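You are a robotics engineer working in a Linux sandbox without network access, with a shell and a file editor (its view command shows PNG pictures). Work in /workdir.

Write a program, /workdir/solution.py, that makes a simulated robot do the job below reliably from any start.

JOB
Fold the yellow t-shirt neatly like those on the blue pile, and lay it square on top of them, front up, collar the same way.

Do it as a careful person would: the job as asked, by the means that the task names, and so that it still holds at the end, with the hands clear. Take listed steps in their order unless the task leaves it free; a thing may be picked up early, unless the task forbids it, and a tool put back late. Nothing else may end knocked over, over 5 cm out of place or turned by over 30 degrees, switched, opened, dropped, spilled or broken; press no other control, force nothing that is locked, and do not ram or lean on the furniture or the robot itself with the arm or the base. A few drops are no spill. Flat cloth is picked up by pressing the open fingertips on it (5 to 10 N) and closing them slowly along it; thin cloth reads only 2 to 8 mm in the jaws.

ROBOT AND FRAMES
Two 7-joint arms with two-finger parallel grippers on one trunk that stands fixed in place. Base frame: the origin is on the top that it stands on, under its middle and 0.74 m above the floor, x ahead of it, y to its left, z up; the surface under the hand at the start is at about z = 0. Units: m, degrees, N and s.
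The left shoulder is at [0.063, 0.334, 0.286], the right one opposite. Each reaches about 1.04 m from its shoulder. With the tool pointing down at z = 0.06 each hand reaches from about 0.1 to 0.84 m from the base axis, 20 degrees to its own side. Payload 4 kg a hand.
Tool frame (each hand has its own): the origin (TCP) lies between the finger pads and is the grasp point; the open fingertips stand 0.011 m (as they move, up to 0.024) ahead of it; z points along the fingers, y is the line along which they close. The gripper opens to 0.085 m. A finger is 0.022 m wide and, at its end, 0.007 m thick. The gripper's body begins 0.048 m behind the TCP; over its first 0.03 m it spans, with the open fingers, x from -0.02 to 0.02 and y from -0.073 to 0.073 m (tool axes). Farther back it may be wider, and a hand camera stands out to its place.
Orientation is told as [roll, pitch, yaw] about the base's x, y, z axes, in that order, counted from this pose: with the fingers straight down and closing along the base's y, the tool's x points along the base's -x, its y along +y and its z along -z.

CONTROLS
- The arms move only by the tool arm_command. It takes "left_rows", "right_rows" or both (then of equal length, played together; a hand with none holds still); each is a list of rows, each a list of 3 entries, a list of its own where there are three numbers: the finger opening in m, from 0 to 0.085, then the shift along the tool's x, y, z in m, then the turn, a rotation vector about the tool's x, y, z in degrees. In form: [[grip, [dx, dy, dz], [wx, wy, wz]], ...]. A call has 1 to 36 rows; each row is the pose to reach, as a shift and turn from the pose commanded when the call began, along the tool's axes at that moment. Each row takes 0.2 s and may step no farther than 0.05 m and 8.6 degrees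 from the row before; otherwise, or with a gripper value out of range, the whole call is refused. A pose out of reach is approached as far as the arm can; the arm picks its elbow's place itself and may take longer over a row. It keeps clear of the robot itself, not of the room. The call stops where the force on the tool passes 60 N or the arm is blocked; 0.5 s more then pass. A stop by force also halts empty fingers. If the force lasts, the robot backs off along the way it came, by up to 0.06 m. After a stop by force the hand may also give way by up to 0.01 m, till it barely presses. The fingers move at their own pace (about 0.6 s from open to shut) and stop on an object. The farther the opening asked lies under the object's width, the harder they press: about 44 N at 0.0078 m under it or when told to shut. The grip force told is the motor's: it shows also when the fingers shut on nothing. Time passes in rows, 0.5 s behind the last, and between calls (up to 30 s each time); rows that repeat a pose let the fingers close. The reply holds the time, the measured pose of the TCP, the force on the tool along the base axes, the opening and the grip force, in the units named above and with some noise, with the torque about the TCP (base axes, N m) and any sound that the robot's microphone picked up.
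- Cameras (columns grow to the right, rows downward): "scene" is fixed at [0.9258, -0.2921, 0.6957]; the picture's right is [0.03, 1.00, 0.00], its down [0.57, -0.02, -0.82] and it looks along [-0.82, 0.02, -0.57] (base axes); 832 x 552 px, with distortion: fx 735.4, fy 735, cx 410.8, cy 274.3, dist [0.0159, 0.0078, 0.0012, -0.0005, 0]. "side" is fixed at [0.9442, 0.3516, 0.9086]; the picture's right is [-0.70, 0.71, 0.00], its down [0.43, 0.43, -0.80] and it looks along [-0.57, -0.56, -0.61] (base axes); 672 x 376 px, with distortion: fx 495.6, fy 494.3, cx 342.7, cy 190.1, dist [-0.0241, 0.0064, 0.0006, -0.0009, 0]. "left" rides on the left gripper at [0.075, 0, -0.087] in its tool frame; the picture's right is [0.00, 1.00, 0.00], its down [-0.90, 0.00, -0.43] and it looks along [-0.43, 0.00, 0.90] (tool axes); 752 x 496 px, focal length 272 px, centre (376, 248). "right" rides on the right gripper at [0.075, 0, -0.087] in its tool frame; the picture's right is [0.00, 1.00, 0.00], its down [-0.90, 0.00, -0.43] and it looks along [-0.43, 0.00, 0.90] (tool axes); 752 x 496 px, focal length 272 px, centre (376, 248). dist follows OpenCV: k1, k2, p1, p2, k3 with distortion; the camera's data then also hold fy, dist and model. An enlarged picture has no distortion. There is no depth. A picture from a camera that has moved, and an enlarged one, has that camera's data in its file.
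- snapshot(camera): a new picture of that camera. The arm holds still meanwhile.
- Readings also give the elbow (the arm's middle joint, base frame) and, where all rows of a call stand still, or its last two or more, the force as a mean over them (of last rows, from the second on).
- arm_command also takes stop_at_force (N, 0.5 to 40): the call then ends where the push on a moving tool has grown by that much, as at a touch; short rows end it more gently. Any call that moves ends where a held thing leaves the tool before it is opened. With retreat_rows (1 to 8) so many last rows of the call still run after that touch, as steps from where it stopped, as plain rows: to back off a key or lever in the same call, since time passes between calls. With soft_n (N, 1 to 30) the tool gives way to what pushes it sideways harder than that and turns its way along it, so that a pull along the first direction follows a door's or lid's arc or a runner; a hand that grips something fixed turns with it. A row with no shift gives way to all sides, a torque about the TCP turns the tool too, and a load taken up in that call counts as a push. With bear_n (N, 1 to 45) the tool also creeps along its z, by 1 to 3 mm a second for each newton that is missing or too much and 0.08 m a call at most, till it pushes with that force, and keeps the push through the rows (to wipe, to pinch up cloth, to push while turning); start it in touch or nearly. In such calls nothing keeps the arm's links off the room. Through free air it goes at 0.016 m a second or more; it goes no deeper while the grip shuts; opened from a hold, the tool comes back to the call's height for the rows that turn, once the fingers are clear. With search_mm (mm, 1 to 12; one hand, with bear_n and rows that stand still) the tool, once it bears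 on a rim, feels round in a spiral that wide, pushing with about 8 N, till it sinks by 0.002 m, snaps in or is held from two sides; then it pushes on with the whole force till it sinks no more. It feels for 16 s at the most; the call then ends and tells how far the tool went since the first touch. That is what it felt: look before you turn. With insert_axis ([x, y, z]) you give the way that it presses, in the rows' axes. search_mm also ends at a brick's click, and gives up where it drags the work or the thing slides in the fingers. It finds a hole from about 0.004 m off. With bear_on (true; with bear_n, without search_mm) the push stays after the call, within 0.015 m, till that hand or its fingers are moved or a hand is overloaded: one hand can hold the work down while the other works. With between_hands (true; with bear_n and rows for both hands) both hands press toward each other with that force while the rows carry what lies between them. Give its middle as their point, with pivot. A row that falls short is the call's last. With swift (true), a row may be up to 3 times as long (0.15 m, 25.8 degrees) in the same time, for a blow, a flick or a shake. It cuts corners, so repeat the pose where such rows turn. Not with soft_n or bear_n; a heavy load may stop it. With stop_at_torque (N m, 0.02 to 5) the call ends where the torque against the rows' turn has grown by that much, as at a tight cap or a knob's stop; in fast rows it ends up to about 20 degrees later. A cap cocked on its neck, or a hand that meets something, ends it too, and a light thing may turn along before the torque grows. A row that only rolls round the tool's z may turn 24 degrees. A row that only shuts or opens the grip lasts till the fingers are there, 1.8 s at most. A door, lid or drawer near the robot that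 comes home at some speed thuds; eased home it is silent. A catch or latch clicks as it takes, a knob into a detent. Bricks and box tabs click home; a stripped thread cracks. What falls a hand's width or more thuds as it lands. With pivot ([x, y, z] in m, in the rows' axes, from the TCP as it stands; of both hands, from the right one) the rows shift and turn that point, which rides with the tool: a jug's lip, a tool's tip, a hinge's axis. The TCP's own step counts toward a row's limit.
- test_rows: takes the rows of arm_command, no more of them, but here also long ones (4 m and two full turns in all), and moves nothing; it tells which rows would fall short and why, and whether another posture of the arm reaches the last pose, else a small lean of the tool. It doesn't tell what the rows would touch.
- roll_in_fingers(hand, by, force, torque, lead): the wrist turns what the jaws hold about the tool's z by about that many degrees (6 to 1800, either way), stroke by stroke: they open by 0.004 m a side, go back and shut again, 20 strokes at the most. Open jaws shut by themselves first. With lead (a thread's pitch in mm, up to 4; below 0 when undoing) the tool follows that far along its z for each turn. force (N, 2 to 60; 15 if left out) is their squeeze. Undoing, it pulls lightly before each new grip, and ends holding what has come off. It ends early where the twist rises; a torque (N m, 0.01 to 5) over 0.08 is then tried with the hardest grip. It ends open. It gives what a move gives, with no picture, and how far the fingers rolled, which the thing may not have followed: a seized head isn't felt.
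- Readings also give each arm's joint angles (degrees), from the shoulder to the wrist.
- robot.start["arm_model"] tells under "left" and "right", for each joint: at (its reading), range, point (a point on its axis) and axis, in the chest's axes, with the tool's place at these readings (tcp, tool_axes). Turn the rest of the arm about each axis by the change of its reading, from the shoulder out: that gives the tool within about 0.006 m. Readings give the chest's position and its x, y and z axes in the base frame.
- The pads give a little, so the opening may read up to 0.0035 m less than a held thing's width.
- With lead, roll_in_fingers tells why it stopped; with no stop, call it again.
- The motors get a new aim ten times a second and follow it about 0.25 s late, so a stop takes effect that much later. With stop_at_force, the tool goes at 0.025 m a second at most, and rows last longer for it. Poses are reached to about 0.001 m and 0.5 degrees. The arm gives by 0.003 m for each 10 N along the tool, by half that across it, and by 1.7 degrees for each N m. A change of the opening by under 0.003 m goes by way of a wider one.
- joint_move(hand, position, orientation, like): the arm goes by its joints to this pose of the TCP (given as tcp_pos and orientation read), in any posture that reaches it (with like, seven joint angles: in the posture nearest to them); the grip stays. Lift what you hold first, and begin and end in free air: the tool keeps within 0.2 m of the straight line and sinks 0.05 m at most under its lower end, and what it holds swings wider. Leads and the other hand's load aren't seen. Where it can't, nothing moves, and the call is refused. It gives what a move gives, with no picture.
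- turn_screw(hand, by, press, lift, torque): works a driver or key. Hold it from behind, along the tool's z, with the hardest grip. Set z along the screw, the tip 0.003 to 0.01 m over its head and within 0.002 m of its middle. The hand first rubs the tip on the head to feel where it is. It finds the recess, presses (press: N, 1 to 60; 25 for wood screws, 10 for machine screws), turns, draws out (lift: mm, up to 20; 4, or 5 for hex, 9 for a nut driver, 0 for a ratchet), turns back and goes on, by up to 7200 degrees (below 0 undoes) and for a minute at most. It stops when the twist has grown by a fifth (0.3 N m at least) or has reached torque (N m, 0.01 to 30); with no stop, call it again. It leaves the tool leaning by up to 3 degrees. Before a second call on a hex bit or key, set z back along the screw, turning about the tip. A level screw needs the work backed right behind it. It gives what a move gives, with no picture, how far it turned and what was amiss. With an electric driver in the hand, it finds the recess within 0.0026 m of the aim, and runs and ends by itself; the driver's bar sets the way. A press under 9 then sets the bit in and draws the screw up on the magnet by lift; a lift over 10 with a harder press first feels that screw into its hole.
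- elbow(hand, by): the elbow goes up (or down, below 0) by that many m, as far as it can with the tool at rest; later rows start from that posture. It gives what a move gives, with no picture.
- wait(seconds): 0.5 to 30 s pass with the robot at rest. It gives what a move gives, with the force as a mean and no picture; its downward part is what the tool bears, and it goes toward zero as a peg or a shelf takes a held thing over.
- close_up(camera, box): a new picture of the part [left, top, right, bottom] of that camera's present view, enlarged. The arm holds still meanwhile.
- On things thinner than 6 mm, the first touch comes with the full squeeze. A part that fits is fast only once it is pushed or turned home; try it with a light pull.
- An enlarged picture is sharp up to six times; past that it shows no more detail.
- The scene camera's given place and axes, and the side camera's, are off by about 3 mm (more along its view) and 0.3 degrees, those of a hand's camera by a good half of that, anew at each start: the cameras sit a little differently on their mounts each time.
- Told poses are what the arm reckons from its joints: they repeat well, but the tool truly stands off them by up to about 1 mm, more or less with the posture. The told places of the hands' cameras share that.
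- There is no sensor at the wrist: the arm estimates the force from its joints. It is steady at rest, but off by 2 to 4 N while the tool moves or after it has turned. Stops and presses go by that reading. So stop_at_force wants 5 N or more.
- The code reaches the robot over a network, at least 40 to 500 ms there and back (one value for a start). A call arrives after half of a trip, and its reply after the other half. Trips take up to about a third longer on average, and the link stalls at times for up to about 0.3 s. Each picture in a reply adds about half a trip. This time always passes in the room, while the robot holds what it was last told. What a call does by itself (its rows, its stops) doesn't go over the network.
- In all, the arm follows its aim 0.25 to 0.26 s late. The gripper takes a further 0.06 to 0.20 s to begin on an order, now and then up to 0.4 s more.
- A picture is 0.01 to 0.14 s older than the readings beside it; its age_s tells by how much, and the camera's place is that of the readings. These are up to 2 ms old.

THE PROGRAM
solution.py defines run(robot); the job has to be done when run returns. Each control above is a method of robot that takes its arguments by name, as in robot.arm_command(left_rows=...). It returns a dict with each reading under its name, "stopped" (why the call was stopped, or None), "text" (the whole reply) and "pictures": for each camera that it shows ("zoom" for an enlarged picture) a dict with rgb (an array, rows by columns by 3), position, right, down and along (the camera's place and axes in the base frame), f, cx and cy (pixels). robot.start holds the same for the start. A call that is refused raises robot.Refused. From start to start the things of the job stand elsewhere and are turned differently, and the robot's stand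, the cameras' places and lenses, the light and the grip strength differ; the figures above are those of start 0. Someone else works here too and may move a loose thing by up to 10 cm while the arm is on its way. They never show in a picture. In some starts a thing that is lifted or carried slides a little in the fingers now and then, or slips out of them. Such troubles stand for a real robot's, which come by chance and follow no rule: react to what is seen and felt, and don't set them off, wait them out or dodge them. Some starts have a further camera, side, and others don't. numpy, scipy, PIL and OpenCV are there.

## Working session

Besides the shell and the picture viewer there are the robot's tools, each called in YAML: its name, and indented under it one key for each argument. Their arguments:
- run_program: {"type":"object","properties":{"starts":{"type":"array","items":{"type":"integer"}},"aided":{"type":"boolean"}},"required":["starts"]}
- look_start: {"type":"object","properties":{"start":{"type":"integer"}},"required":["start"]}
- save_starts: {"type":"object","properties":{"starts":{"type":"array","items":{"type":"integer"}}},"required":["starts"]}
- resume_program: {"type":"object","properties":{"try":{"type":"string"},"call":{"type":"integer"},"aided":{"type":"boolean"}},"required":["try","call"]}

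Start 0 reads:
clock: 0.0
left_tcp_pos: [0.4597, -0.0285, 0.3761]
left_orientation: [-0.1, -0.1, 0.1]
left_ft_force: [0.0, 0.0, 0.0]
left_moment: [0.0, 0.0, 0.0]
left_finger_gap: 0.0853
left_grasp_force: 0.0
left_joint angles: [36.6, 33.0, -11.7, 49.3, 6.4, 98.2, 134.4]
left_elbow: [0.2462, 0.1991, 0.6398]
right_tcp_pos: [0.4386, -0.5413, 0.3344]
right_orientation: [0.0, 0.0, 0.0]
right_ft_force: [0.0, 0.0, 0.0]
right_moment: [0.0, 0.0, 0.0]
right_finger_gap: 0.0853
right_grasp_force: 0.1
right_joint angles: [-2.7, 18.6, 38.0, 82.2, -11.5, 83.0, -139.4]
right_elbow: [0.198, -0.3428, 0.6829]
chest position: [-0.0002, -0.0001, 0.286]
chest axes: [[1.0, 0.0, 0.0], [0.0, 1.0, 0.0], [0.0, 0.0, 1.0]]
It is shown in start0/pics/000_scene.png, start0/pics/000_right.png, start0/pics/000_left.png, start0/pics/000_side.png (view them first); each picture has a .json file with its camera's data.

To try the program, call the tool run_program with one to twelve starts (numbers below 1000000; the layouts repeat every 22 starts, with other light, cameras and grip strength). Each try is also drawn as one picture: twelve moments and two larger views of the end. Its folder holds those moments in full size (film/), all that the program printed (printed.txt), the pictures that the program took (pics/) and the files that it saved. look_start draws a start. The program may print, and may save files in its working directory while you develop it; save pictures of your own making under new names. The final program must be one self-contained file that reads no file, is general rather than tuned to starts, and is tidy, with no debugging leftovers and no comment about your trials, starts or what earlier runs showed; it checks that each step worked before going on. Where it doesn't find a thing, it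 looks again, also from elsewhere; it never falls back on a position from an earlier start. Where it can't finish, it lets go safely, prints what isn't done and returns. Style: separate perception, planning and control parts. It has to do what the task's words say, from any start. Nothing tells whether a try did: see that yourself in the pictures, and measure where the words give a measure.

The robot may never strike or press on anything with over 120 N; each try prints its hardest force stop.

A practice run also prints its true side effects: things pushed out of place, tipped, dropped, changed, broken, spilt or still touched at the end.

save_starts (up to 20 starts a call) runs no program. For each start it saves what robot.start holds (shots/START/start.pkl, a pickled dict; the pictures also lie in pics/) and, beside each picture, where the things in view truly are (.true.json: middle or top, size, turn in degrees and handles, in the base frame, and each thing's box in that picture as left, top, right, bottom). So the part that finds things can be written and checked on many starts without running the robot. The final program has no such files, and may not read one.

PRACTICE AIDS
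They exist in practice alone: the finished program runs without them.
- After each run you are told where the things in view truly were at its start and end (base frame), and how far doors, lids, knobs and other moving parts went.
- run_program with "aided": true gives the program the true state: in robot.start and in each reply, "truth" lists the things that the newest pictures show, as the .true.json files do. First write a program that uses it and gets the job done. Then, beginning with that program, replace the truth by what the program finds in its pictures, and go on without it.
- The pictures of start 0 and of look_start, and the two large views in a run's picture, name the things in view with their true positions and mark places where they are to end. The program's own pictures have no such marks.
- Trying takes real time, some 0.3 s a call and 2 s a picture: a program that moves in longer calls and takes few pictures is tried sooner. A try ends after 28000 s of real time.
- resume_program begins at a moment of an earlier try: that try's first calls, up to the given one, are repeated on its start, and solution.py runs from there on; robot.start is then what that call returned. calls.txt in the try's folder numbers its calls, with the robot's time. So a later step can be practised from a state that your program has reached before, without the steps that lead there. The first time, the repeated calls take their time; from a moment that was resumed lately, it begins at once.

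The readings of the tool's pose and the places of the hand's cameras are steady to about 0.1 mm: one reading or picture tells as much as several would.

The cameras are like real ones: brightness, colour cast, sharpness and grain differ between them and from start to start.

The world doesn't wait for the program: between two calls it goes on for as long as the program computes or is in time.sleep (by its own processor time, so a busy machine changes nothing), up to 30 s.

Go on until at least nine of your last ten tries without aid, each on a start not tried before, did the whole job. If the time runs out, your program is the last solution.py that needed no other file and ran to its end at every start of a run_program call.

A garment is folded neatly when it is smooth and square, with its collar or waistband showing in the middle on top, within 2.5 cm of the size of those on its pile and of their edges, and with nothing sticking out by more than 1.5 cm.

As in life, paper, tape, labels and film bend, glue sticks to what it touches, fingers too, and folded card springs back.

```bash
cd /workdir && ls -laR . | head -50 && cat start0/pics/*.json && nproc && free -g && python3 -V
```

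```text
.:
total 16
drwxr-xr-x  4 agent agent 4096 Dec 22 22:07 .
drwxr-xr-x 22 root  root  4096 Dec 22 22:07 ..
drwxr-xr-x  2 agent agent 4096 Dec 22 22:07 pics
drwxr-xr-x  3 agent agent 4096 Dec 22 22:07 start0

./pics:
total 8
drwxr-xr-x 2 agent agent 4096 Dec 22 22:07 .
drwxr-xr-x 4 agent agent 4096 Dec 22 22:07 ..

./start0:
total 12
drwxr-xr-x 3 agent agent 4096 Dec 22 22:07 .
drwxr-xr-x 4 agent agent 4096 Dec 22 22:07 ..
drwxr-xr-x 2 agent agent 4096 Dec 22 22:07 pics

./start0/pics:
total 1892
drwxr-xr-x 2 agent agent   4096 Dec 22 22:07 .
drwxr-xr-x 3 agent agent   4096 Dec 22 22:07 ..
-rw-r--r-- 1 agent agent    197 Jan  1  1970 000_left.json
-rw-r--r-- 1 agent agent 443365 Jan  1  1970 000_left.png
-rw-r--r-- 1 agent agent    193 Jan  1  1970 000_right.json
-rw-r--r-- 1 agent agent 521653 Jan  1  1970 000_right.png
-rw-r--r-- 1 agent agent    274 Jan  1  1970 000_scene.json
-rw-r--r-- 1 agent agent 642734 Jan  1  1970 000_scene.png
-rw-r--r-- 1 agent agent    277 Jan  1  1970 000_side.json
-rw-r--r-- 1 agent agent 297752 Jan  1  1970 000_side.png
{"position": [0.3844, -0.029, 0.4625], "right": [-0.0014, 1.0, -0.0009], "down": [0.9018, 0.0017, 0.4322], "along": [0.4322, -0.0003, -0.9018], "f": 271.6, "cx": 376.0, "cy": 248.0, "age_s": 0.115}{"position": [0.3635, -0.5417, 0.422], "right": [0.0006, 1.0, 0.0012], "down": [0.902, -0.0011, 0.4316], "along": [0.4316, 0.0008, -0.902], "f": 271.6, "cx": 376.0, "cy": 248.0, "age_s": 0.114}{"position": [0.9258, -0.2921, 0.6957], "right": [0.0279, 0.9996, 0.0], "down": [0.5731, -0.016, -0.8194], "along": [-0.819, 0.0229, -0.5733], "f": 735.4, "cx": 410.8, "cy": 274.3, "fy": 735.0, "dist": [0.0159, 0.0078, 0.0012, -0.0005, 0], "model": "radial", "age_s": 0.121}{"position": [0.9442, 0.3516, 0.9086], "right": [-0.7028, 0.7114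, 0.0], "down": [0.4309, 0.4257, -0.7957], "along": [-0.5661, -0.5592, -0.6057], "f": 495.6, "cx": 342.7, "cy": 190.1, "fy": 494.3, "dist": [-0.0241, 0.0064, 0.0006, -0.0009, 0], "model": "radial", "age_s": 0.126}2
               total        used        free      shared  buff/cache   available
Mem:               3           0           3           0           0           3
Swap:              0           0           0
Python 3.13.15
```

View /workdir/start0/pics/000_scene.png

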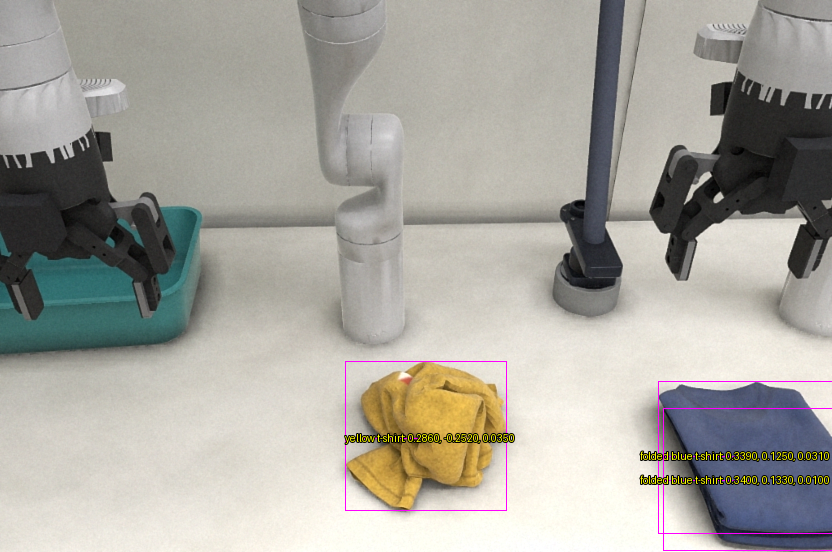

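View /workdir/start0/pics/000_side.png

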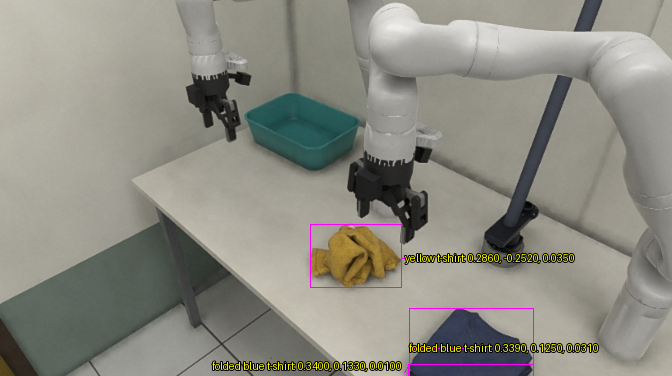

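View /workdir/start0/pics/000_left.png

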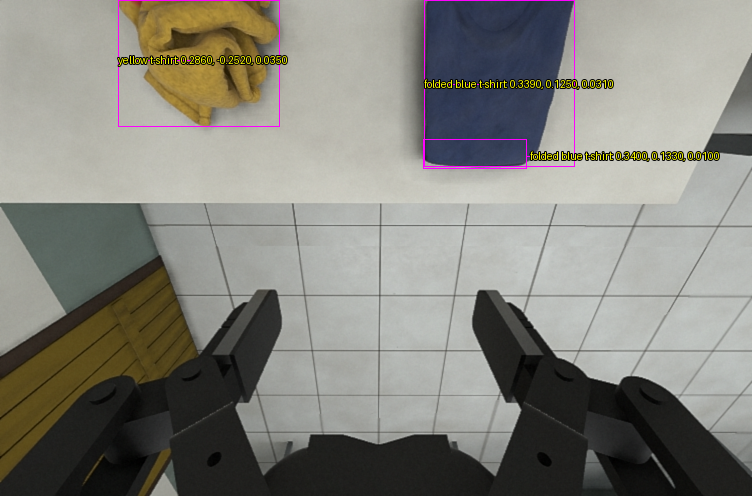

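View /workdir/start0/pics/000_right.png

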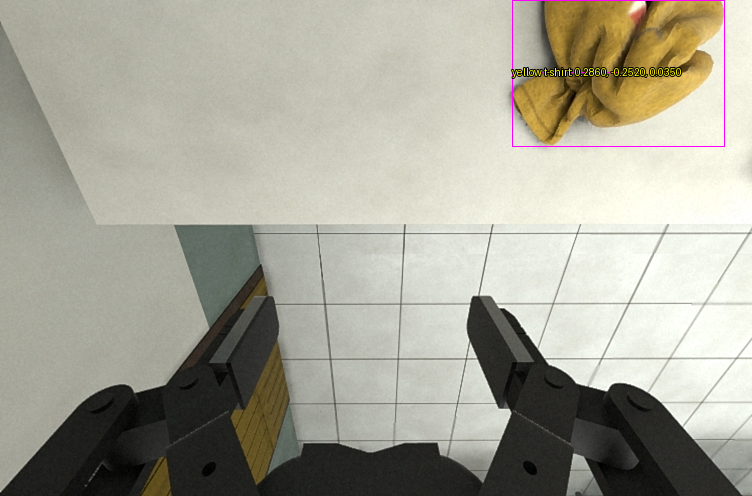

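save_starts:
  starts: [0,1,2,3,4,5,6,7,8,9,10,11,12,13,14,15,16,17,18,19]

```text
shots/0: start.pkl, pics/000_scene.true.json, pics/000_right.true.json, pics/000_left.true.json, pics/000_side.true.json
shots/1: start.pkl, pics/000_scene.true.json, pics/000_right.true.json, pics/000_left.true.json, pics/000_side.true.json
shots/2: start.pkl, pics/000_scene.true.json, pics/000_right.true.json, pics/000_left.true.json, pics/000_side.true.json
shots/3: start.pkl, pics/000_scene.true.json, pics/000_right.true.json, pics/000_left.true.json, pics/000_side.true.json
shots/4: start.pkl, pics/000_scene.true.json, pics/000_right.true.json, pics/000_left.true.json, pics/000_side.true.json
shots/5: start.pkl, pics/000_scene.true.json, pics/000_right.true.json, pics/000_left.true.json, pics/000_side.true.json
shots/6: start.pkl, pics/000_scene.true.json, pics/000_right.true.json, pics/000_left.true.json, pics/000_side.true.json
shots/7: start.pkl, pics/000_scene.true.json, pics/000_right.true.json, pics/000_left.true.json, pics/000_side.true.json
shots/8: start.pkl, pics/000_scene.true.json, pics/000_right.true.json, pics/000_left.true.json, pics/000_side.true.json
shots/9: start.pkl, pics/000_scene.true.json, pics/000_right.true.json, pics/000_left.true.json, pics/000_side.true.json
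shots/10: start.pkl, pics/000_scene.true.json, pics/000_right.true.json, pics/000_left.true.json, pics/000_side.true.json
shots/11: start.pkl, pics/000_scene.true.json, pics/000_right.true.json, pics/000_left.true.json, pics/000_side.true.json
shots/12: start.pkl, pics/000_scene.true.json, pics/000_right.true.json, pics/000_left.true.json, pics/000_side.true.json
shots/13: start.pkl, pics/000_scene.true.json, pics/000_right.true.json, pics/000_left.true.json, pics/000_side.true.json
shots/14: start.pkl, pics/000_scene.true.json, pics/000_right.true.json, pics/000_left.true.json, pics/000_side.true.json
shots/15: start.pkl, pics/000_scene.true.json, pics/000_right.true.json, pics/000_left.true.json, pics/000_side.true.json
shots/16: start.pkl, pics/000_scene.true.json, pics/000_right.true.json, pics/000_left.true.json, pics/000_side.true.json
shots/17: start.pkl, pics/000_scene.true.json, pics/000_right.true.json, pics/000_left.true.json, pics/000_side.true.json
shots/18: start.pkl, pics/000_scene.true.json, pics/000_right.true.json, pics/000_left.true.json, pics/000_side.true.json
shots/19: start.pkl, pics/000_scene.true.json, pics/000_right.true.json, pics/000_left.true.json, pics/000_side.true.json
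```

save_starts:
  starts: [20,21,22,23,24,25,26,27,28,29,30,31,32,33,34,35,36,37,38,39]

```text
shots/20: start.pkl, pics/000_scene.true.json, pics/000_right.true.json, pics/000_left.true.json, pics/000_side.true.json
shots/21: start.pkl, pics/000_scene.true.json, pics/000_right.true.json, pics/000_left.true.json, pics/000_side.true.json
shots/22: start.pkl, pics/000_scene.true.json, pics/000_right.true.json, pics/000_left.true.json, pics/000_side.true.json
shots/23: start.pkl, pics/000_scene.true.json, pics/000_right.true.json, pics/000_left.true.json, pics/000_side.true.json
shots/24: start.pkl, pics/000_scene.true.json, pics/000_right.true.json, pics/000_left.true.json, pics/000_side.true.json
shots/25: start.pkl, pics/000_scene.true.json, pics/000_right.true.json, pics/000_left.true.json, pics/000_side.true.json
shots/26: start.pkl, pics/000_scene.true.json, pics/000_right.true.json, pics/000_left.true.json, pics/000_side.true.json
shots/27: start.pkl, pics/000_scene.true.json, pics/000_right.true.json, pics/000_left.true.json, pics/000_side.true.json
shots/28: start.pkl, pics/000_scene.true.json, pics/000_right.true.json, pics/000_left.true.json, pics/000_side.true.json
shots/29: start.pkl, pics/000_scene.true.json, pics/000_right.true.json, pics/000_left.true.json, pics/000_side.true.json
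shots/30: start.pkl, pics/000_scene.true.json, pics/000_right.true.json, pics/000_left.true.json, pics/000_side.true.json
shots/31: start.pkl, pics/000_scene.true.json, pics/000_right.true.json, pics/000_left.true.json, pics/000_side.true.json
shots/32: start.pkl, pics/000_scene.true.json, pics/000_right.true.json, pics/000_left.true.json, pics/000_side.true.json
shots/33: start.pkl, pics/000_scene.true.json, pics/000_right.true.json, pics/000_left.true.json, pics/000_side.true.json
shots/34: start.pkl, pics/000_scene.true.json, pics/000_right.true.json, pics/000_left.true.json, pics/000_side.true.json
shots/35: start.pkl, pics/000_scene.true.json, pics/000_right.true.json, pics/000_left.true.json, pics/000_side.true.json
shots/36: start.pkl, pics/000_scene.true.json, pics/000_right.true.json, pics/000_left.true.json, pics/000_side.true.json
shots/37: start.pkl, pics/000_scene.true.json, pics/000_right.true.json, pics/000_left.true.json, pics/000_side.true.json
shots/38: start.pkl, pics/000_scene.true.json, pics/000_right.true.json, pics/000_left.true.json, pics/000_side.true.json
shots/39: start.pkl, pics/000_scene.true.json, pics/000_right.true.json, pics/000_left.true.json, pics/000_side.true.json
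```

```bash
cd /workdir && ls shots/0 shots/0/pics && cat shots/0/pics/*.true.json && python3 -c "
import pickle
d=pickle.load(open('shots/0/start.pkl','rb'))
for k,v in d.items():
    if k!='pictures': print(k,':',v)
print({k:{a:(b if a!='rgb' else b.shape) for a,b in v.items()} for k,v in d['pictures'].items()})
"; pip list 2>/dev/null; which gcc g++ cc clang rustc
```

```text
shots/0:
pics
start.pkl

shots/0/pics:
000_left.json
000_left.png
000_left.true.json
000_right.json
000_right.png
000_right.true.json
000_scene.json
000_scene.png
000_scene.true.json
000_side.json
000_side.png
000_side.true.json
{"time_s": 0.0, "things": [{"name": "yellow t-shirt", "centre": [0.286, -0.252, 0.035], "corners": [[0.198, -0.325, 0.001], [0.35, -0.347, 0.002], [0.365, -0.208, 0.002], [0.208, -0.166, 0.011]], "top_z": 0.117, "own_corners": [[0.33, -0.236, 0.003], [0.288, -0.239, 0.001], [0.225, -0.192, 0.001], [0.328, -0.347, 0.001]], "lies_open": 0.21, "neck": [0.237, -0.278, 0.007], "box": [118, 0, 279, 126]}, {"name": "folded blue t-shirt", "centre": [0.339, 0.125, 0.031], "size": [0.189, 0.229, 0.021], "yaw": 91.0, "tilt": 0, "foot_top_z": [0.021, 0.042], "box": [424, 0, 574, 166]}, {"name": "folded blue t-shirt", "centre": [0.34, 0.133, 0.01], "size": [0.189, 0.229, 0.021], "yaw": 89.0, "tilt": 0, "foot_top_z": [-0.002, 0.022], "box": [423, 139, 526, 168]}]}{"time_s": 0.0, "things": [{"name": "yellow t-shirt", "centre": [0.286, -0.252, 0.035], "corners": [[0.198, -0.325, 0.001], [0.35, -0.347, 0.002], [0.365, -0.208, 0.002], [0.208, -0.166, 0.011]], "top_z": 0.117, "own_corners": [[0.33, -0.236, 0.003], [0.288, -0.239, 0.001], [0.225, -0.192, 0.001], [0.328, -0.347, 0.001]], "lies_open": 0.21, "neck": [0.237, -0.278, 0.007], "box": [512, 0, 724, 146]}, {"name": "folded blue t-shirt",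 "centre": [0.339, 0.125, 0.031], "size": [0.189, 0.229, 0.021], "yaw": 91.0, "tilt": 0, "foot_top_z": [0.021, 0.042]}, {"name": "folded blue t-shirt", "centre": [0.34, 0.133, 0.01], "size": [0.189, 0.229, 0.021], "yaw": 89.0, "tilt": 0, "foot_top_z": [-0.002, 0.022]}]}{"time_s": 0.0, "things": [{"name": "yellow t-shirt", "centre": [0.286, -0.252, 0.035], "corners": [[0.198, -0.325, 0.001], [0.35, -0.347, 0.002], [0.365, -0.208, 0.002], [0.208, -0.166, 0.011]], "top_z": 0.117, "own_corners": [[0.33, -0.236, 0.003], [0.288, -0.239, 0.001], [0.225, -0.192, 0.001], [0.328, -0.347, 0.001]], "lies_open": 0.21, "neck": [0.237, -0.278, 0.007], "box": [345, 361, 506, 510]}, {"name": "folded blue t-shirt", "centre": [0.339, 0.125, 0.031], "size": [0.189, 0.229, 0.021], "yaw": 91.0, "tilt": 0, "foot_top_z": [0.021, 0.042], "box": [658, 381, 835, 533]}, {"name": "folded blue t-shirt", "centre": [0.34, 0.133, 0.01], "size": [0.189, 0.229, 0.021], "yaw": 89.0, "tilt": 0, "foot_top_z": [-0.002, 0.022], "box": [663, 408, 835, 550]}]}{"time_s": 0.0, "things": [{"name": "yellow t-shirt", "centre": [0.286, -0.252, 0.035], "corners": [[0.198, -0.325, 0.001], [0.35, -0.347, 0.002], [0.365, -0.208, 0.002], [0.208, -0.166, 0.011]], "top_z": 0.117, "own_corners": [[0.33, -0.236, 0.003], [0.288, -0.239, 0.001], [0.225, -0.192, 0.001], [0.328, -0.347, 0.001]], "lies_open": 0.21, "neck": [0.237, -0.278, 0.007], "box": [310, 224, 401, 287]}, {"name": "folded blue t-shirt", "centre": [0.339, 0.125, 0.031], "size": [0.189, 0.229, 0.021], "yaw": 91.0, "tilt": 0, "foot_top_z": [0.021, 0.042], "box": [409, 308, 533, 384]}, {"name": "folded blue t-shirt", "centre": [0.34, 0.133, 0.01], "size": [0.189, 0.229, 0.021], "yaw": 89.0, "tilt": 0, "foot_top_z": [-0.002, 0.022], "box": [408, 364, 533, 384]}]}stopped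 : None
text : clock: 0.0
left_tcp_pos: [0.4597, -0.0285, 0.3761]
left_orientation: [-0.1, -0.1, 0.1]
left_ft_force: [0.0, 0.0, 0.0]
left_moment: [0.0, 0.0, 0.0]
left_finger_gap: 0.0853
left_grasp_force: 0.0
left_joint angles: [36.6, 33.0, -11.7, 49.3, 6.4, 98.2, 134.4]
left_elbow: [0.2462, 0.1991, 0.6398]
right_tcp_pos: [0.4386, -0.5413, 0.3344]
right_orientation: [0.0, 0.0, 0.0]
right_ft_force: [0.0, 0.0, 0.0]
right_moment: [0.0, 0.0, 0.0]
right_finger_gap: 0.0853
right_grasp_force: 0.1
right_joint angles: [-2.7, 18.6, 38.0, 82.2, -11.5, 83.0, -139.4]
right_elbow: [0.198, -0.3428, 0.6829]
chest position: [-0.0002, -0.0001, 0.286]
chest axes: [[1.0, 0.0, 0.0], [0.0, 1.0, 0.0], [0.0, 0.0, 1.0]]
clock : 0.0
left_tcp_pos : [0.4597, -0.0285, 0.3761]
left_orientation : [-0.1, -0.1, 0.1]
left_ft_force : [0.0, 0.0, 0.0]
left_moment : [0.0, 0.0, 0.0]
left_finger_gap : 0.0853
left_grasp_force : 0.0
left_joint angles : [36.6, 33.0, -11.7, 49.3, 6.4, 98.2, 134.4]
left_elbow : [0.2462, 0.1991, 0.6398]
right_tcp_pos : [0.4386, -0.5413, 0.3344]
right_orientation : [0.0, 0.0, 0.0]
right_ft_force : [0.0, 0.0, 0.0]
right_moment : [0.0, 0.0, 0.0]
right_finger_gap : 0.0853
right_grasp_force : 0.1
right_joint angles : [-2.7, 18.6, 38.0, 82.2, -11.5, 83.0, -139.4]
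right_elbow : [0.198, -0.3428, 0.6829]
chest position : [-0.0002, -0.0001, 0.286]
chest axes : [[1.0, 0.0, 0.0], [0.0, 1.0, 0.0], [0.0, 0.0, 1.0]]
arm_model : {'left': {'at': [36.61, 32.97, -11.67, 49.26, 6.37, 98.17, 134.4], 'range': [[-175.0, 175.0], [-126.0, 126.0], [-175.0, 175.0], [2.0, 145.0], [-175.0, 175.0], [-117.0, 117.0], [-175.0, 175.0]], 'point': [[0.06, 0.33, -0.1283], [0.0632, 0.3343, 0.0], [0.1589, 0.2712, 0.1765], [0.2463, 0.1985, 0.3537], [0.3862, 0.047, 0.3844], [0.4595, -0.0279, 0.3996], [0.4596, -0.0283, 0.2321]], 'axis': [[0.0, 0.0, -1.0], [0.5963, 0.8028, 0.0], [0.4369, -0.3246, 0.8389], [0.7202, 0.685, -0.1101], [0.6935, -0.706, 0.1437], [0.7134, 0.7007, -0.0003], [0.0009, -0.0013, -1.0]], 'slides': [False, False, False, False, False, False, False], 'tcp': [0.4597, -0.0284, 0.0901], 'tool_axes': [[-1.0, -0.0015, -0.0009], [-0.0015, 1.0, -0.0013], [0.0009, -0.0013, -1.0]]}, 'right': {'at': [-2.72, 18.63, 38.01, 82.22, -11.48, 83.05, -139.37], 'range': [[-175.0, 175.0], [-126.0, 126.0], [-175.0, 175.0], [2.0, 145.0], [-175.0, 175.0], [-117.0, 117.0], [-175.0, 175.0]], 'point': [[0.06, -0.33, -0.1283], [0.0597, -0.3354, 0.0], [0.1266, -0.3449, 0.1994], [0.1977, -0.3433, 0.3975], [0.3586, -0.4732, 0.371], [0.4385, -0.5416, 0.3581], [0.4387, -0.5413, 0.1907]], 'axis': [[0.0, 0.0, 1.0], [0.0475, 0.9989, 0.0], [-0.3192, 0.0152, -0.9476], [0.6203, 0.7593, -0.1968], [-0.7531, 0.6467, 0.1212], [0.6515, 0.7586, 0.0008], [-0.0004, -0.0007, 1.0]], 'slides': [False, False, False, False, False, False, False], 'tcp': [0.4387, -0.5412, 0.0486], 'tool_axes': [[-1.0, 0.0005, -0.0004], [0.0005, 1.0, 0.0007], [0.0004, 0.0007, -1.0]]}}
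{'scene': {'position': array([ 0.9258, -0.2921,  0.6957]), 'right': array([0.0279, 0.9996, 0.    ]), 'down': array([ 0.5731, -0.016 , -0.8194]), 'along': array([-0.819 ,  0.0229, -0.5733]), 'f': 735.4, 'cx': 410.8, 'cy': 274.3, 'fy': 735.0, 'dist': array([ 0.0159,  0.0078,  0.0012, -0.0005,  0.    ]), 'model': 'radial', 'age_s': 0.121, 'rgb': (552, 832, 3)}, 'right': {'position': array([ 0.3635, -0.5417,  0.422 ]), 'right': array([6.0e-04, 1.0e+00, 1.2e-03]), 'down': array([ 0.902 , -0.0011,  0.4316]), 'along': array([ 4.316e-01,  8.000e-04, -9.020e-01]), 'f': 271.6, 'cx': 376.0, 'cy': 248.0, 'age_s': 0.114, 'rgb': (496, 752, 3)}, 'left': {'position': array([ 0.3844, -0.029 ,  0.4625]), 'right': array([-1.4e-03,  1.0e+00, -9.0e-04]), 'down': array([0.9018, 0.0017, 0.4322]), 'along': array([ 4.322e-01, -3.000e-04, -9.018e-01]), 'f': 271.6, 'cx': 376.0, 'cy': 248.0, 'age_s': 0.115, 'rgb': (496, 752, 3)}, 'side': {'position': array([0.9442, 0.3516, 0.9086]), 'right': array([-0.7028,  0.7114,  0.    ]), 'down': array([ 0.4309,  0.4257, -0.7957]), 'along': array([-0.5661, -0.5592, -0.6057]), 'f': 495.6, 'cx': 342.7, 'cy': 190.1, 'fy': 494.3, 'dist': array([-0.0241,  0.0064,  0.0006, -0.0009,  0.    ]), 'model': 'radial', 'age_s': 0.126, 'rgb': (376, 672, 3)}}which: no gcc in (/usr/local/sbin:/usr/local/bin:/usr/sbin:/usr/bin:/sbin:/bin)
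which: no g++ in (/usr/local/sbin:/usr/local/bin:/usr/sbin:/usr/bin:/sbin:/bin)
which: no cc in (/usr/local/sbin:/usr/local/bin:/usr/sbin:/usr/bin:/sbin:/bin)
which: no clang in (/usr/local/sbin:/usr/local/bin:/usr/sbin:/usr/bin:/sbin:/bin)
which: no rustc in (/usr/local/sbin:/usr/local/bin:/usr/sbin:/usr/bin:/sbin:/bin)
```

```bash
cd /workdir && python3 -c "
import pkgutil
print([m.name for m in pkgutil.iter_modules() if 'site-packages' in str(m.module_finder)])
import cv2,scipy,numpy;print(cv2.__version__,scipy.__version__,numpy.__version__)
"
mkdir -p dev && cat > dev/mont.py <<'E'
import sys,cv2,numpy as np
def mont(files,cols,w,out,labels=None):
    ims=[]
    for i,f in enumerate(files):
        im=cv2.imread(f) if isinstance(f,str) else f
        im=cv2.resize(im,(w,int(im.shape[0]*w/im.shape[1])),interpolation=cv2.INTER_AREA)
        lab=labels[i] if labels else (f.split('/')[-1][:-4] if isinstance(f,str) else str(i))
        cv2.putText(im,lab,(3,14),0,0.5,(0,0,255),1)
        ims.append(im)
    h=max(i.shape[0] for i in ims)
    rows=(len(ims)+cols-1)//cols
    M=np.zeros((rows*h,cols*w,3),np.uint8)
    for i,im in enumerate(ims):
        r,c=divmod(i,cols); M[r*h:r*h+im.shape[0],c*w:c*w+w]=im
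    cv2.imwrite(out,M)
if __name__=='__main__':
    mont(sys.argv[4:],int(sys.argv[2]),int(sys.argv[3]),sys.argv[1])
E
python3 -c "
import sys;sys.path.insert(0,'dev')
from mont import mont
mont([f'shots/{i}/pics/000_scene.png' for i in range(24)],4,480,'dev/m.png',[str(i) for i in range(24)])
import json,pickle
for i in range(40):
    t=json.load(open(f'shots/{i}/pics/000_scene.true.json'))
    d=pickle.load(open(f'shots/{i}/start.pkl','rb'))
    print(i,list(d['pictures']),d['pictures']['scene']['position'],d['left_tcp_pos'],d['right_tcp_pos'],d['chest position'])
    for th in t['things']: print('    ',{k:v for k,v in th.items() if k in ('name','centre','size','yaw','lies_open','foot_top_z','top_z')})
"
```

```text
['OpenGL', 'PIL', 'absl', 'etils', 'fsspec', 'glfw', 'importlib_resources', 'mujoco', 'numpy', 'scipy', 'typing_extensions', 'zipp']
4.12.0 1.16.1 2.3.5
0 ['scene', 'right', 'left', 'side'] [ 0.9258 -0.2921  0.6957] [0.4597, -0.0285, 0.3761] [0.4386, -0.5413, 0.3344] [-0.0002, -0.0001, 0.286]
     {'name': 'yellow t-shirt', 'centre': [0.286, -0.252, 0.035], 'top_z': 0.117, 'lies_open': 0.21}
     {'name': 'folded blue t-shirt', 'centre': [0.339, 0.125, 0.031], 'size': [0.189, 0.229, 0.021], 'yaw': 91.0, 'foot_top_z': [0.021, 0.042]}
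     {'name': 'folded blue t-shirt', 'centre': [0.34, 0.133, 0.01], 'size': [0.189, 0.229, 0.021], 'yaw': 89.0, 'foot_top_z': [-0.002, 0.022]}
1 ['scene', 'right', 'left', 'side'] [ 0.8992 -0.5393  0.6159] [0.456, -0.0588, 0.3762] [0.4636, -0.5162, 0.3224] [0.0001, -0.0002, 0.2856]
     {'name': 'yellow t-shirt', 'centre': [0.3, -0.295, 0.035], 'top_z': 0.117, 'lies_open': 0.21}
     {'name': 'folded blue t-shirt', 'centre': [0.289, 0.125, 0.031], 'size': [0.189, 0.229, 0.021], 'yaw': 91.0, 'foot_top_z': [0.021, 0.042]}
     {'name': 'folded blue t-shirt', 'centre': [0.29, 0.133, 0.01], 'size': [0.189, 0.229, 0.021], 'yaw': 89.0, 'foot_top_z': [-0.002, 0.022]}
2 ['scene', 'right', 'left', 'side'] [ 0.7836 -0.8049  1.0439] [0.4569, -0.0538, 0.3723] [0.3817, -0.4673, 0.312] [-0.0001, -0.0, 0.2858]
     {'name': 'yellow t-shirt', 'centre': [0.388, -0.289, 0.035], 'top_z': 0.118, 'lies_open': 0.2}
     {'name': 'folded blue t-shirt', 'centre': [0.339, 0.125, 0.031], 'size': [0.189, 0.229, 0.021], 'yaw': 91.0, 'foot_top_z': [0.021, 0.042]}
     {'name': 'folded blue t-shirt', 'centre': [0.34, 0.133, 0.01], 'size': [0.189, 0.229, 0.021], 'yaw': 89.0, 'foot_top_z': [-0.002, 0.022]}
3 ['scene', 'right', 'left', 'side'] [ 0.8704 -0.071   0.7321] [0.4572, 0.0526, 0.3608] [0.4724, -0.4895, 0.2864] [-0.0001, 0.0, 0.2859]
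     {'name': 'yellow t-shirt', 'centre': [0.292, -0.099, 0.035], 'top_z': 0.117, 'lies_open': 0.21}
     {'name': 'folded blue t-shirt', 'centre': [0.289, 0.275, 0.031], 'size': [0.189, 0.229, 0.021], 'yaw': 91.0, 'foot_top_z': [0.021, 0.042]}
4 ['scene', 'right', 'left', 'side'] [ 0.0074 -0.718   0.7831] [0.3699, -0.0689, 0.3591] [0.417, -0.5176, 0.3011] [0.0, -0.0, 0.2857]
     {'name': 'yellow t-shirt', 'centre': [0.26, -0.254, 0.035], 'top_z': 0.118, 'lies_open': 0.21}
     {'name': 'folded blue t-shirt', 'centre': [0.239, 0.075, 0.031], 'size': [0.189, 0.229, 0.021], 'yaw': 91.0, 'foot_top_z': [0.021, 0.042]}
     {'name': 'folded blue t-shirt', 'centre': [0.24, 0.083, 0.01], 'size': [0.189, 0.229, 0.021], 'yaw': 89.0, 'foot_top_z': [-0.002, 0.022]}
5 ['scene', 'right', 'left', 'side'] [ 0.7723 -0.6795  0.6624] [0.5419, 0.039, 0.3006] [0.4311, -0.4555, 0.3663] [0.0001, -0.0001, 0.2859]
     {'name': 'yellow t-shirt', 'centre': [0.334, -0.189, 0.035], 'top_z': 0.117, 'lies_open': 0.2}
     {'name': 'folded blue t-shirt', 'centre': [0.339, 0.225, 0.031], 'size': [0.189, 0.229, 0.021], 'yaw': 91.0, 'foot_top_z': [0.021, 0.042]}
     {'name': 'folded blue t-shirt', 'centre': [0.34, 0.233, 0.01], 'size': [0.189, 0.229, 0.021], 'yaw': 89.0, 'foot_top_z': [-0.002, 0.022]}
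6 ['scene', 'right', 'left', 'side'] [ 0.7678 -0.1744  0.7626] [0.4523, -0.0819, 0.3256] [0.3821, -0.4971, 0.3593] [0.0001, -0.0002, 0.2857]
     {'name': 'yellow t-shirt', 'centre': [0.261, -0.32, 0.035], 'top_z': 0.118, 'lies_open': 0.21}
     {'name': 'folded blue t-shirt', 'centre': [0.339, 0.025, 0.031], 'size': [0.189, 0.229, 0.021], 'yaw': 91.0, 'foot_top_z': [0.021, 0.042]}
     {'name': 'folded blue t-shirt', 'centre': [0.34, 0.033, 0.01], 'size': [0.189, 0.229, 0.021], 'yaw': 89.0, 'foot_top_z': [-0.002, 0.022]}
7 ['scene', 'right', 'left', 'side'] [ 0.6802 -0.2609  0.7851] [0.4397, 0.1347, 0.3187] [0.3783, -0.2613, 0.346] [-0.0003, -0.0001, 0.286]
     {'name': 'yellow t-shirt', 'centre': [0.324, -0.065, 0.035], 'top_z': 0.118, 'lies_open': 0.21}
     {'name': 'folded blue t-shirt', 'centre': [0.339, 0.325, 0.031], 'size': [0.189, 0.229, 0.021], 'yaw': 91.0, 'foot_top_z': [0.021, 0.042]}
     {'name': 'folded blue t-shirt', 'centre': [0.34, 0.333, 0.01], 'size': [0.189, 0.229, 0.021], 'yaw': 89.0, 'foot_top_z': [-0.002, 0.022]}
8 ['scene', 'right', 'left', 'side'] [ 0.7602 -0.3675  0.704 ] [0.4446, 0.118, 0.2977] [0.4475, -0.3094, 0.3182] [0.0, 0.0, 0.2858]
     {'name': 'yellow t-shirt', 'centre': [0.346, 0.007, 0.035], 'top_z': 0.118, 'lies_open': 0.21}
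     {'name': 'folded blue t-shirt', 'centre': [0.339, 0.325, 0.031], 'size': [0.189, 0.229, 0.021], 'yaw': 91.0, 'foot_top_z': [0.021, 0.042]}
     {'name': 'folded blue t-shirt', 'centre': [0.34, 0.334, 0.01], 'size': [0.189, 0.229, 0.021], 'yaw': 89.0, 'foot_top_z': [-0.002, 0.022]}
9 ['scene', 'right', 'left', 'side'] [ 0.8602 -0.0761  0.6532] [0.4594, 0.022, 0.3758] [0.3669, -0.2779, 0.3597] [-0.0, -0.0001, 0.2857]
     {'name': 'yellow t-shirt', 'centre': [0.298, -0.066, 0.035], 'top_z': 0.117, 'lies_open': 0.2}
10 ['scene', 'right', 'left', 'side'] [ 0.7643 -0.7958  1.1553] [0.4592, -0.0036, 0.3759] [0.4137, -0.573, 0.3183] [-0.0001, -0.0001, 0.2857]
     {'name': 'yellow t-shirt', 'centre': [0.323, -0.243, 0.035], 'top_z': 0.118, 'lies_open': 0.21}
     {'name': 'folded blue t-shirt', 'centre': [0.289, 0.175, 0.031], 'size': [0.189, 0.229, 0.021], 'yaw': 91.0, 'foot_top_z': [0.021, 0.042]}
     {'name': 'folded blue t-shirt', 'centre': [0.29, 0.183, 0.01], 'size': [0.189, 0.229, 0.021], 'yaw': 89.0, 'foot_top_z': [-0.002, 0.022]}
11 ['scene', 'right', 'left', 'side'] [ 0.7509 -0.5015  0.8037] [0.4569, -0.0529, 0.3662] [0.3418, -0.526, 0.3575] [-0.0001, 0.0002, 0.2857]
     {'name': 'yellow t-shirt', 'centre': [0.322, -0.395, 0.035], 'top_z': 0.117, 'lies_open': 0.21}
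     {'name': 'folded blue t-shirt', 'centre': [0.339, 0.025, 0.031], 'size': [0.189, 0.229, 0.021], 'yaw': 91.0, 'foot_top_z': [0.021, 0.042]}
     {'name': 'folded blue t-shirt', 'centre': [0.34, 0.034, 0.01], 'size': [0.189, 0.229, 0.021], 'yaw': 89.0, 'foot_top_z': [-0.002, 0.022]}
12 ['scene', 'right', 'left', 'side'] [ 0.2202 -0.7867  0.7772] [0.4581, -0.0419, 0.3759] [0.392, -0.4894, 0.3235] [0.0, -0.0001, 0.2858]
     {'name': 'yellow t-shirt', 'centre': [0.388, -0.247, 0.035], 'top_z': 0.118, 'lies_open': 0.21}
     {'name': 'folded blue t-shirt', 'centre': [0.339, 0.075, 0.031], 'size': [0.189, 0.229, 0.021], 'yaw': 91.0, 'foot_top_z': [0.021, 0.042]}
     {'name': 'folded blue t-shirt', 'centre': [0.34, 0.083, 0.01], 'size': [0.189, 0.229, 0.021], 'yaw': 89.0, 'foot_top_z': [-0.002, 0.022]}
13 ['scene', 'right', 'left', 'side'] [ 0.8039 -0.3717  0.7928] [0.4569, -0.0519, 0.3759] [0.4093, -0.5239, 0.3102] [0.0002, -0.0001, 0.2858]
     {'name': 'yellow t-shirt', 'centre': [0.317, -0.266, 0.035], 'top_z': 0.117, 'lies_open': 0.21}
     {'name': 'folded blue t-shirt', 'centre': [0.289, 0.075, 0.031], 'size': [0.189, 0.229, 0.021], 'yaw': 91.0, 'foot_top_z': [0.021, 0.042]}
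     {'name': 'folded blue t-shirt', 'centre': [0.29, 0.083, 0.01], 'size': [0.189, 0.229, 0.021], 'yaw': 89.0, 'foot_top_z': [-0.002, 0.022]}
14 ['scene', 'right', 'left', 'side'] [ 0.9031 -0.5804  0.6487] [0.4583, -0.0401, 0.37] [0.4865, -0.5642, 0.2776] [-0.0002, -0.0, 0.2859]
     {'name': 'yellow t-shirt', 'centre': [0.276, -0.174, 0.035], 'top_z': 0.117, 'lies_open': 0.21}
     {'name': 'folded blue t-shirt', 'centre': [0.339, 0.225, 0.031], 'size': [0.189, 0.229, 0.021], 'yaw': 91.0, 'foot_top_z': [0.021, 0.042]}
15 ['scene', 'right', 'left', 'side'] [ 0.974  -0.4035  0.6435] [0.4568, -0.0503, 0.3759] [0.4295, -0.618, 0.3169] [0.0001, 0.0, 0.2857]
     {'name': 'yellow t-shirt', 'centre': [0.277, -0.287, 0.035], 'top_z': 0.118, 'lies_open': 0.2}
     {'name': 'folded blue t-shirt', 'centre': [0.289, 0.125, 0.031], 'size': [0.189, 0.229, 0.021], 'yaw': 91.0, 'foot_top_z': [0.021, 0.042]}
     {'name': 'folded blue t-shirt', 'centre': [0.29, 0.133, 0.01], 'size': [0.189, 0.229, 0.021], 'yaw': 89.0, 'foot_top_z': [-0.002, 0.022]}
16 ['scene', 'right', 'left', 'side'] [ 0.9036 -0.4839  0.6176] [0.4596, -0.015, 0.3756] [0.3995, -0.4828, 0.3083] [0.0002, -0.0, 0.2858]
     {'name': 'yellow t-shirt', 'centre': [0.286, -0.278, 0.035], 'top_z': 0.117, 'lies_open': 0.21}
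     {'name': 'folded blue t-shirt', 'centre': [0.239, 0.125, 0.031], 'size': [0.189, 0.229, 0.021], 'yaw': 91.0, 'foot_top_z': [0.021, 0.042]}
     {'name': 'folded blue t-shirt', 'centre': [0.24, 0.133, 0.01], 'size': [0.189, 0.229, 0.021], 'yaw': 89.0, 'foot_top_z': [-0.002, 0.022]}
17 ['scene', 'right', 'left', 'side'] [ 0.832  -0.5799  0.7431] [0.5411, -0.0492, 0.3055] [0.4506, -0.5107, 0.2755] [0.0, -0.0003, 0.2858]
     {'name': 'yellow t-shirt', 'centre': [0.248, -0.251, 0.035], 'top_z': 0.117, 'lies_open': 0.21}
18 ['scene', 'right', 'left', 'side'] [0.7806 0.2121 0.663 ] [0.5434, -0.0089, 0.2878] [0.3538, -0.2937, 0.3489] [0.0001, 0.0001, 0.2859]
     {'name': 'yellow t-shirt', 'centre': [0.31, -0.056, 0.035], 'top_z': 0.117, 'lies_open': 0.21}
19 ['scene', 'right', 'left', 'side'] [ 0.8785 -0.6699  0.6228] [0.4576, -0.042, 0.3754] [0.4822, -0.5676, 0.2816] [0.0, -0.0, 0.2856]
     {'name': 'yellow t-shirt', 'centre': [0.334, -0.218, 0.035], 'top_z': 0.118, 'lies_open': 0.2}
     {'name': 'folded blue t-shirt', 'centre': [0.339, 0.125, 0.031], 'size': [0.189, 0.229, 0.021], 'yaw': 91.0, 'foot_top_z': [0.021, 0.042]}
     {'name': 'folded blue t-shirt', 'centre': [0.34, 0.133, 0.01], 'size': [0.189, 0.229, 0.021], 'yaw': 89.0, 'foot_top_z': [-0.002, 0.022]}
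20 ['scene', 'right', 'left', 'side'] [ 0.7931 -0.4918  0.6526] [0.3692, -0.0702, 0.3566] [0.4157, -0.478, 0.2942] [-0.0002, 0.0, 0.2858]
     {'name': 'yellow t-shirt', 'centre': [0.308, -0.371, 0.035], 'top_z': 0.118, 'lies_open': 0.21}
     {'name': 'folded blue t-shirt', 'centre': [0.289, 0.025, 0.031], 'size': [0.189, 0.229, 0.021], 'yaw': 91.0, 'foot_top_z': [0.021, 0.042]}
     {'name': 'folded blue t-shirt', 'centre': [0.29, 0.033, 0.01], 'size': [0.189, 0.229, 0.021], 'yaw': 89.0, 'foot_top_z': [-0.002, 0.022]}
21 ['scene', 'right', 'left', 'side'] [ 0.8714 -0.4645  0.642 ] [0.4567, -0.0549, 0.376] [0.4223, -0.4831, 0.2692] [0.0, 0.0001, 0.2859]
     {'name': 'yellow t-shirt', 'centre': [0.312, -0.197, 0.035], 'top_z': 0.117, 'lies_open': 0.21}
22 ['scene', 'right', 'left', 'side'] [ 0.8102 -0.6603  0.643 ] [0.4564, -0.0554, 0.3638] [0.4868, -0.5117, 0.3243] [0.0001, -0.0, 0.2859]
     {'name': 'yellow t-shirt', 'centre': [0.286, -0.252, 0.035], 'top_z': 0.117, 'lies_open': 0.21}
     {'name': 'folded blue t-shirt', 'centre': [0.339, 0.125, 0.031], 'size': [0.189, 0.229, 0.021], 'yaw': 91.0, 'foot_top_z': [0.021, 0.042]}
     {'name': 'folded blue t-shirt', 'centre': [0.34, 0.133, 0.01], 'size': [0.189, 0.229, 0.021], 'yaw': 89.0, 'foot_top_z': [-0.002, 0.022]}
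23 ['scene', 'right', 'left', 'side'] [ 0.7806 -0.2118  0.7922] [0.4586, -0.0313, 0.376] [0.42, -0.4401, 0.3115] [0.0001, -0.0001, 0.286]
     {'name': 'yellow t-shirt', 'centre': [0.3, -0.295, 0.035], 'top_z': 0.117, 'lies_open': 0.21}
     {'name': 'folded blue t-shirt', 'centre': [0.289, 0.125, 0.031], 'size': [0.189, 0.229, 0.021], 'yaw': 91.0, 'foot_top_z': [0.021, 0.042]}
     {'name': 'folded blue t-shirt', 'centre': [0.29, 0.133, 0.01], 'size': [0.189, 0.229, 0.021], 'yaw': 89.0, 'foot_top_z': [-0.002, 0.022]}
24 ['scene', 'right', 'left', 'side'] [ 0.9747 -0.401   0.6381] [0.4574, -0.0479, 0.3759] [0.429, -0.5952, 0.3026] [0.0, -0.0001, 0.2858]
     {'name': 'yellow t-shirt', 'centre': [0.388, -0.289, 0.035], 'top_z': 0.118, 'lies_open': 0.2}
     {'name': 'folded blue t-shirt', 'centre': [0.339, 0.125, 0.031], 'size': [0.189, 0.229, 0.021], 'yaw': 91.0, 'foot_top_z': [0.021, 0.042]}
     {'name': 'folded blue t-shirt', 'centre': [0.34, 0.133, 0.01], 'size': [0.189, 0.229, 0.021], 'yaw': 89.0, 'foot_top_z': [-0.002, 0.022]}
25 ['scene', 'right', 'left', 'side'] [ 0.1696 -0.8264  0.6946] [0.4549, 0.0669, 0.3762] [0.4233, -0.4243, 0.2792] [0.0, -0.0001, 0.2858]
     {'name': 'yellow t-shirt', 'centre': [0.292, -0.099, 0.035], 'top_z': 0.117, 'lies_open': 0.21}
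     {'name': 'folded blue t-shirt', 'centre': [0.289, 0.275, 0.031], 'size': [0.189, 0.229, 0.021], 'yaw': 91.0, 'foot_top_z': [0.021, 0.042]}
26 ['scene', 'right', 'left', 'side'] [ 0.7377 -0.5142  0.8316] [0.4519, -0.0881, 0.3143] [0.4068, -0.6318, 0.3357] [-0.0001, 0.0, 0.2857]
     {'name': 'yellow t-shirt', 'centre': [0.26, -0.254, 0.035], 'top_z': 0.118, 'lies_open': 0.21}
     {'name': 'folded blue t-shirt', 'centre': [0.239, 0.075, 0.031], 'size': [0.189, 0.229, 0.021], 'yaw': 91.0, 'foot_top_z': [0.021, 0.042]}
     {'name': 'folded blue t-shirt', 'centre': [0.24, 0.083, 0.01], 'size': [0.189, 0.229, 0.021], 'yaw': 89.0, 'foot_top_z': [-0.002, 0.022]}
27 ['scene', 'right', 'left', 'side'] [ 0.7559 -0.7597  0.7097] [0.4597, -0.0032, 0.3764] [0.4704, -0.5878, 0.2776] [0.0001, 0.0001, 0.2858]
     {'name': 'yellow t-shirt', 'centre': [0.334, -0.189, 0.035], 'top_z': 0.117, 'lies_open': 0.2}
     {'name': 'folded blue t-shirt', 'centre': [0.339, 0.225, 0.031], 'size': [0.189, 0.229, 0.021], 'yaw': 91.0, 'foot_top_z': [0.021, 0.042]}
28 ['scene', 'right', 'left', 'side'] [ 0.8898 -0.3292  0.654 ] [0.4516, -0.0864, 0.2713] [0.4689, -0.5303, 0.2715] [0.0001, -0.0001, 0.2858]
     {'name': 'yellow t-shirt', 'centre': [0.261, -0.32, 0.035], 'top_z': 0.118, 'lies_open': 0.21}
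     {'name': 'folded blue t-shirt', 'centre': [0.339, 0.025, 0.031], 'size': [0.189, 0.229, 0.021], 'yaw': 91.0, 'foot_top_z': [0.021, 0.042]}
     {'name': 'folded blue t-shirt', 'centre': [0.34, 0.033, 0.01], 'size': [0.189, 0.229, 0.021], 'yaw': 89.0, 'foot_top_z': [-0.002, 0.022]}
29 ['scene', 'right', 'left', 'side'] [ 0.8759 -0.3471  0.5749] [0.4355, 0.1487, 0.3045] [0.4663, -0.2799, 0.3213] [-0.0, 0.0001, 0.2859]
     {'name': 'yellow t-shirt', 'centre': [0.324, -0.065, 0.035], 'top_z': 0.118, 'lies_open': 0.21}
     {'name': 'folded blue t-shirt', 'centre': [0.339, 0.325, 0.031], 'size': [0.189, 0.229, 0.021], 'yaw': 91.0, 'foot_top_z': [0.021, 0.042]}
     {'name': 'folded blue t-shirt', 'centre': [0.34, 0.334, 0.01], 'size': [0.189, 0.229, 0.021], 'yaw': 89.0, 'foot_top_z': [-0.002, 0.022]}
30 ['scene', 'right', 'left', 'side'] [ 0.8289 -0.2785  0.6624] [0.4393, 0.1353, 0.3323] [0.4882, -0.2386, 0.3071] [-0.0001, 0.0, 0.2857]
     {'name': 'yellow t-shirt', 'centre': [0.346, 0.007, 0.035], 'top_z': 0.118, 'lies_open': 0.21}
     {'name': 'folded blue t-shirt', 'centre': [0.339, 0.325, 0.031], 'size': [0.189, 0.229, 0.021], 'yaw': 91.0, 'foot_top_z': [0.021, 0.042]}
     {'name': 'folded blue t-shirt', 'centre': [0.34, 0.334, 0.01], 'size': [0.189, 0.229, 0.021], 'yaw': 89.0, 'foot_top_z': [-0.002, 0.022]}
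31 ['scene', 'right', 'left', 'side'] [-0.0347 -0.4679  0.8226] [0.5432, -0.0038, 0.3006] [0.3507, -0.296, 0.345] [-0.0001, 0.0, 0.2856]
     {'name': 'yellow t-shirt', 'centre': [0.298, -0.066, 0.035], 'top_z': 0.117, 'lies_open': 0.2}
32 ['scene', 'right', 'left', 'side'] [ 0.9187 -0.2806  0.7265] [0.4535, -0.0763, 0.3593] [0.5185, -0.5516, 0.2677] [0.0001, -0.0001, 0.2857]
     {'name': 'yellow t-shirt', 'centre': [0.323, -0.243, 0.035], 'top_z': 0.118, 'lies_open': 0.21}
     {'name': 'folded blue t-shirt', 'centre': [0.289, 0.175, 0.031], 'size': [0.189, 0.229, 0.021], 'yaw': 91.0, 'foot_top_z': [0.021, 0.042]}
33 ['scene', 'right', 'left', 'side'] [ 0.8025 -0.3178  0.8148] [0.4582, -0.0412, 0.3758] [0.3815, -0.531, 0.3335] [-0.0001, 0.0001, 0.2859]
     {'name': 'yellow t-shirt', 'centre': [0.322, -0.395, 0.035], 'top_z': 0.117, 'lies_open': 0.21}
     {'name': 'folded blue t-shirt', 'centre': [0.339, 0.025, 0.031], 'size': [0.189, 0.229, 0.021], 'yaw': 91.0, 'foot_top_z': [0.021, 0.042]}
     {'name': 'folded blue t-shirt', 'centre': [0.34, 0.034, 0.01], 'size': [0.189, 0.229, 0.021], 'yaw': 89.0, 'foot_top_z': [-0.002, 0.022]}
34 ['scene', 'right', 'left', 'side'] [ 0.8553 -0.6264  0.5971] [0.4593, -0.0206, 0.3759] [0.4327, -0.4807, 0.3033] [0.0001, 0.0001, 0.2857]
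     {'name': 'yellow t-shirt', 'centre': [0.388, -0.247, 0.035], 'top_z': 0.118, 'lies_open': 0.21}
     {'name': 'folded blue t-shirt', 'centre': [0.339, 0.075, 0.031], 'size': [0.189, 0.229, 0.021], 'yaw': 91.0, 'foot_top_z': [0.021, 0.042]}
     {'name': 'folded blue t-shirt', 'centre': [0.34, 0.084, 0.01], 'size': [0.189, 0.229, 0.021], 'yaw': 89.0, 'foot_top_z': [-0.002, 0.022]}
35 ['scene', 'right', 'left', 'side'] [ 0.735  -0.6807  0.7619] [0.4589, -0.0209, 0.3763] [0.4434, -0.5615, 0.3592] [-0.0002, 0.0001, 0.2856]
     {'name': 'yellow t-shirt', 'centre': [0.317, -0.266, 0.035], 'top_z': 0.117, 'lies_open': 0.21}
     {'name': 'folded blue t-shirt', 'centre': [0.289, 0.075, 0.031], 'size': [0.189, 0.229, 0.021], 'yaw': 91.0, 'foot_top_z': [0.021, 0.042]}
     {'name': 'folded blue t-shirt', 'centre': [0.29, 0.083, 0.01], 'size': [0.189, 0.229, 0.021], 'yaw': 89.0, 'foot_top_z': [-0.002, 0.022]}
36 ['scene', 'right', 'left', 'side'] [0.6418 0.3038 0.6   ] [0.4575, -0.0464, 0.3756] [0.4448, -0.4419, 0.3498] [-0.0002, -0.0001, 0.2859]
     {'name': 'yellow t-shirt', 'centre': [0.276, -0.174, 0.035], 'top_z': 0.117, 'lies_open': 0.21}
37 ['scene', 'right', 'left', 'side'] [ 0.941  -0.3653  0.6494] [0.5438, -0.0151, 0.3072] [0.3864, -0.4394, 0.3442] [0.0001, 0.0002, 0.2857]
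     {'name': 'yellow t-shirt', 'centre': [0.277, -0.287, 0.035], 'top_z': 0.118, 'lies_open': 0.2}
     {'name': 'folded blue t-shirt', 'centre': [0.289, 0.125, 0.031], 'size': [0.189, 0.229, 0.021], 'yaw': 91.0, 'foot_top_z': [0.021, 0.042]}
     {'name': 'folded blue t-shirt', 'centre': [0.29, 0.133, 0.01], 'size': [0.189, 0.229, 0.021], 'yaw': 89.0, 'foot_top_z': [-0.002, 0.022]}
38 ['scene', 'right', 'left', 'side'] [-0.0092 -0.7298  0.7666] [0.4563, -0.0588, 0.3754] [0.4045, -0.4505, 0.3601] [-0.0001, 0.0001, 0.2858]
     {'name': 'yellow t-shirt', 'centre': [0.286, -0.278, 0.035], 'top_z': 0.117, 'lies_open': 0.21}
     {'name': 'folded blue t-shirt', 'centre': [0.239, 0.125, 0.031], 'size': [0.189, 0.229, 0.021], 'yaw': 91.0, 'foot_top_z': [0.021, 0.042]}
39 ['scene', 'right', 'left', 'side'] [ 0.7668 -0.4142  0.743 ] [0.4546, -0.069, 0.3762] [0.4069, -0.4323, 0.3475] [-0.0001, 0.0001, 0.2861]
     {'name': 'yellow t-shirt', 'centre': [0.248, -0.251, 0.035], 'top_z': 0.117, 'lies_open': 0.21}
```

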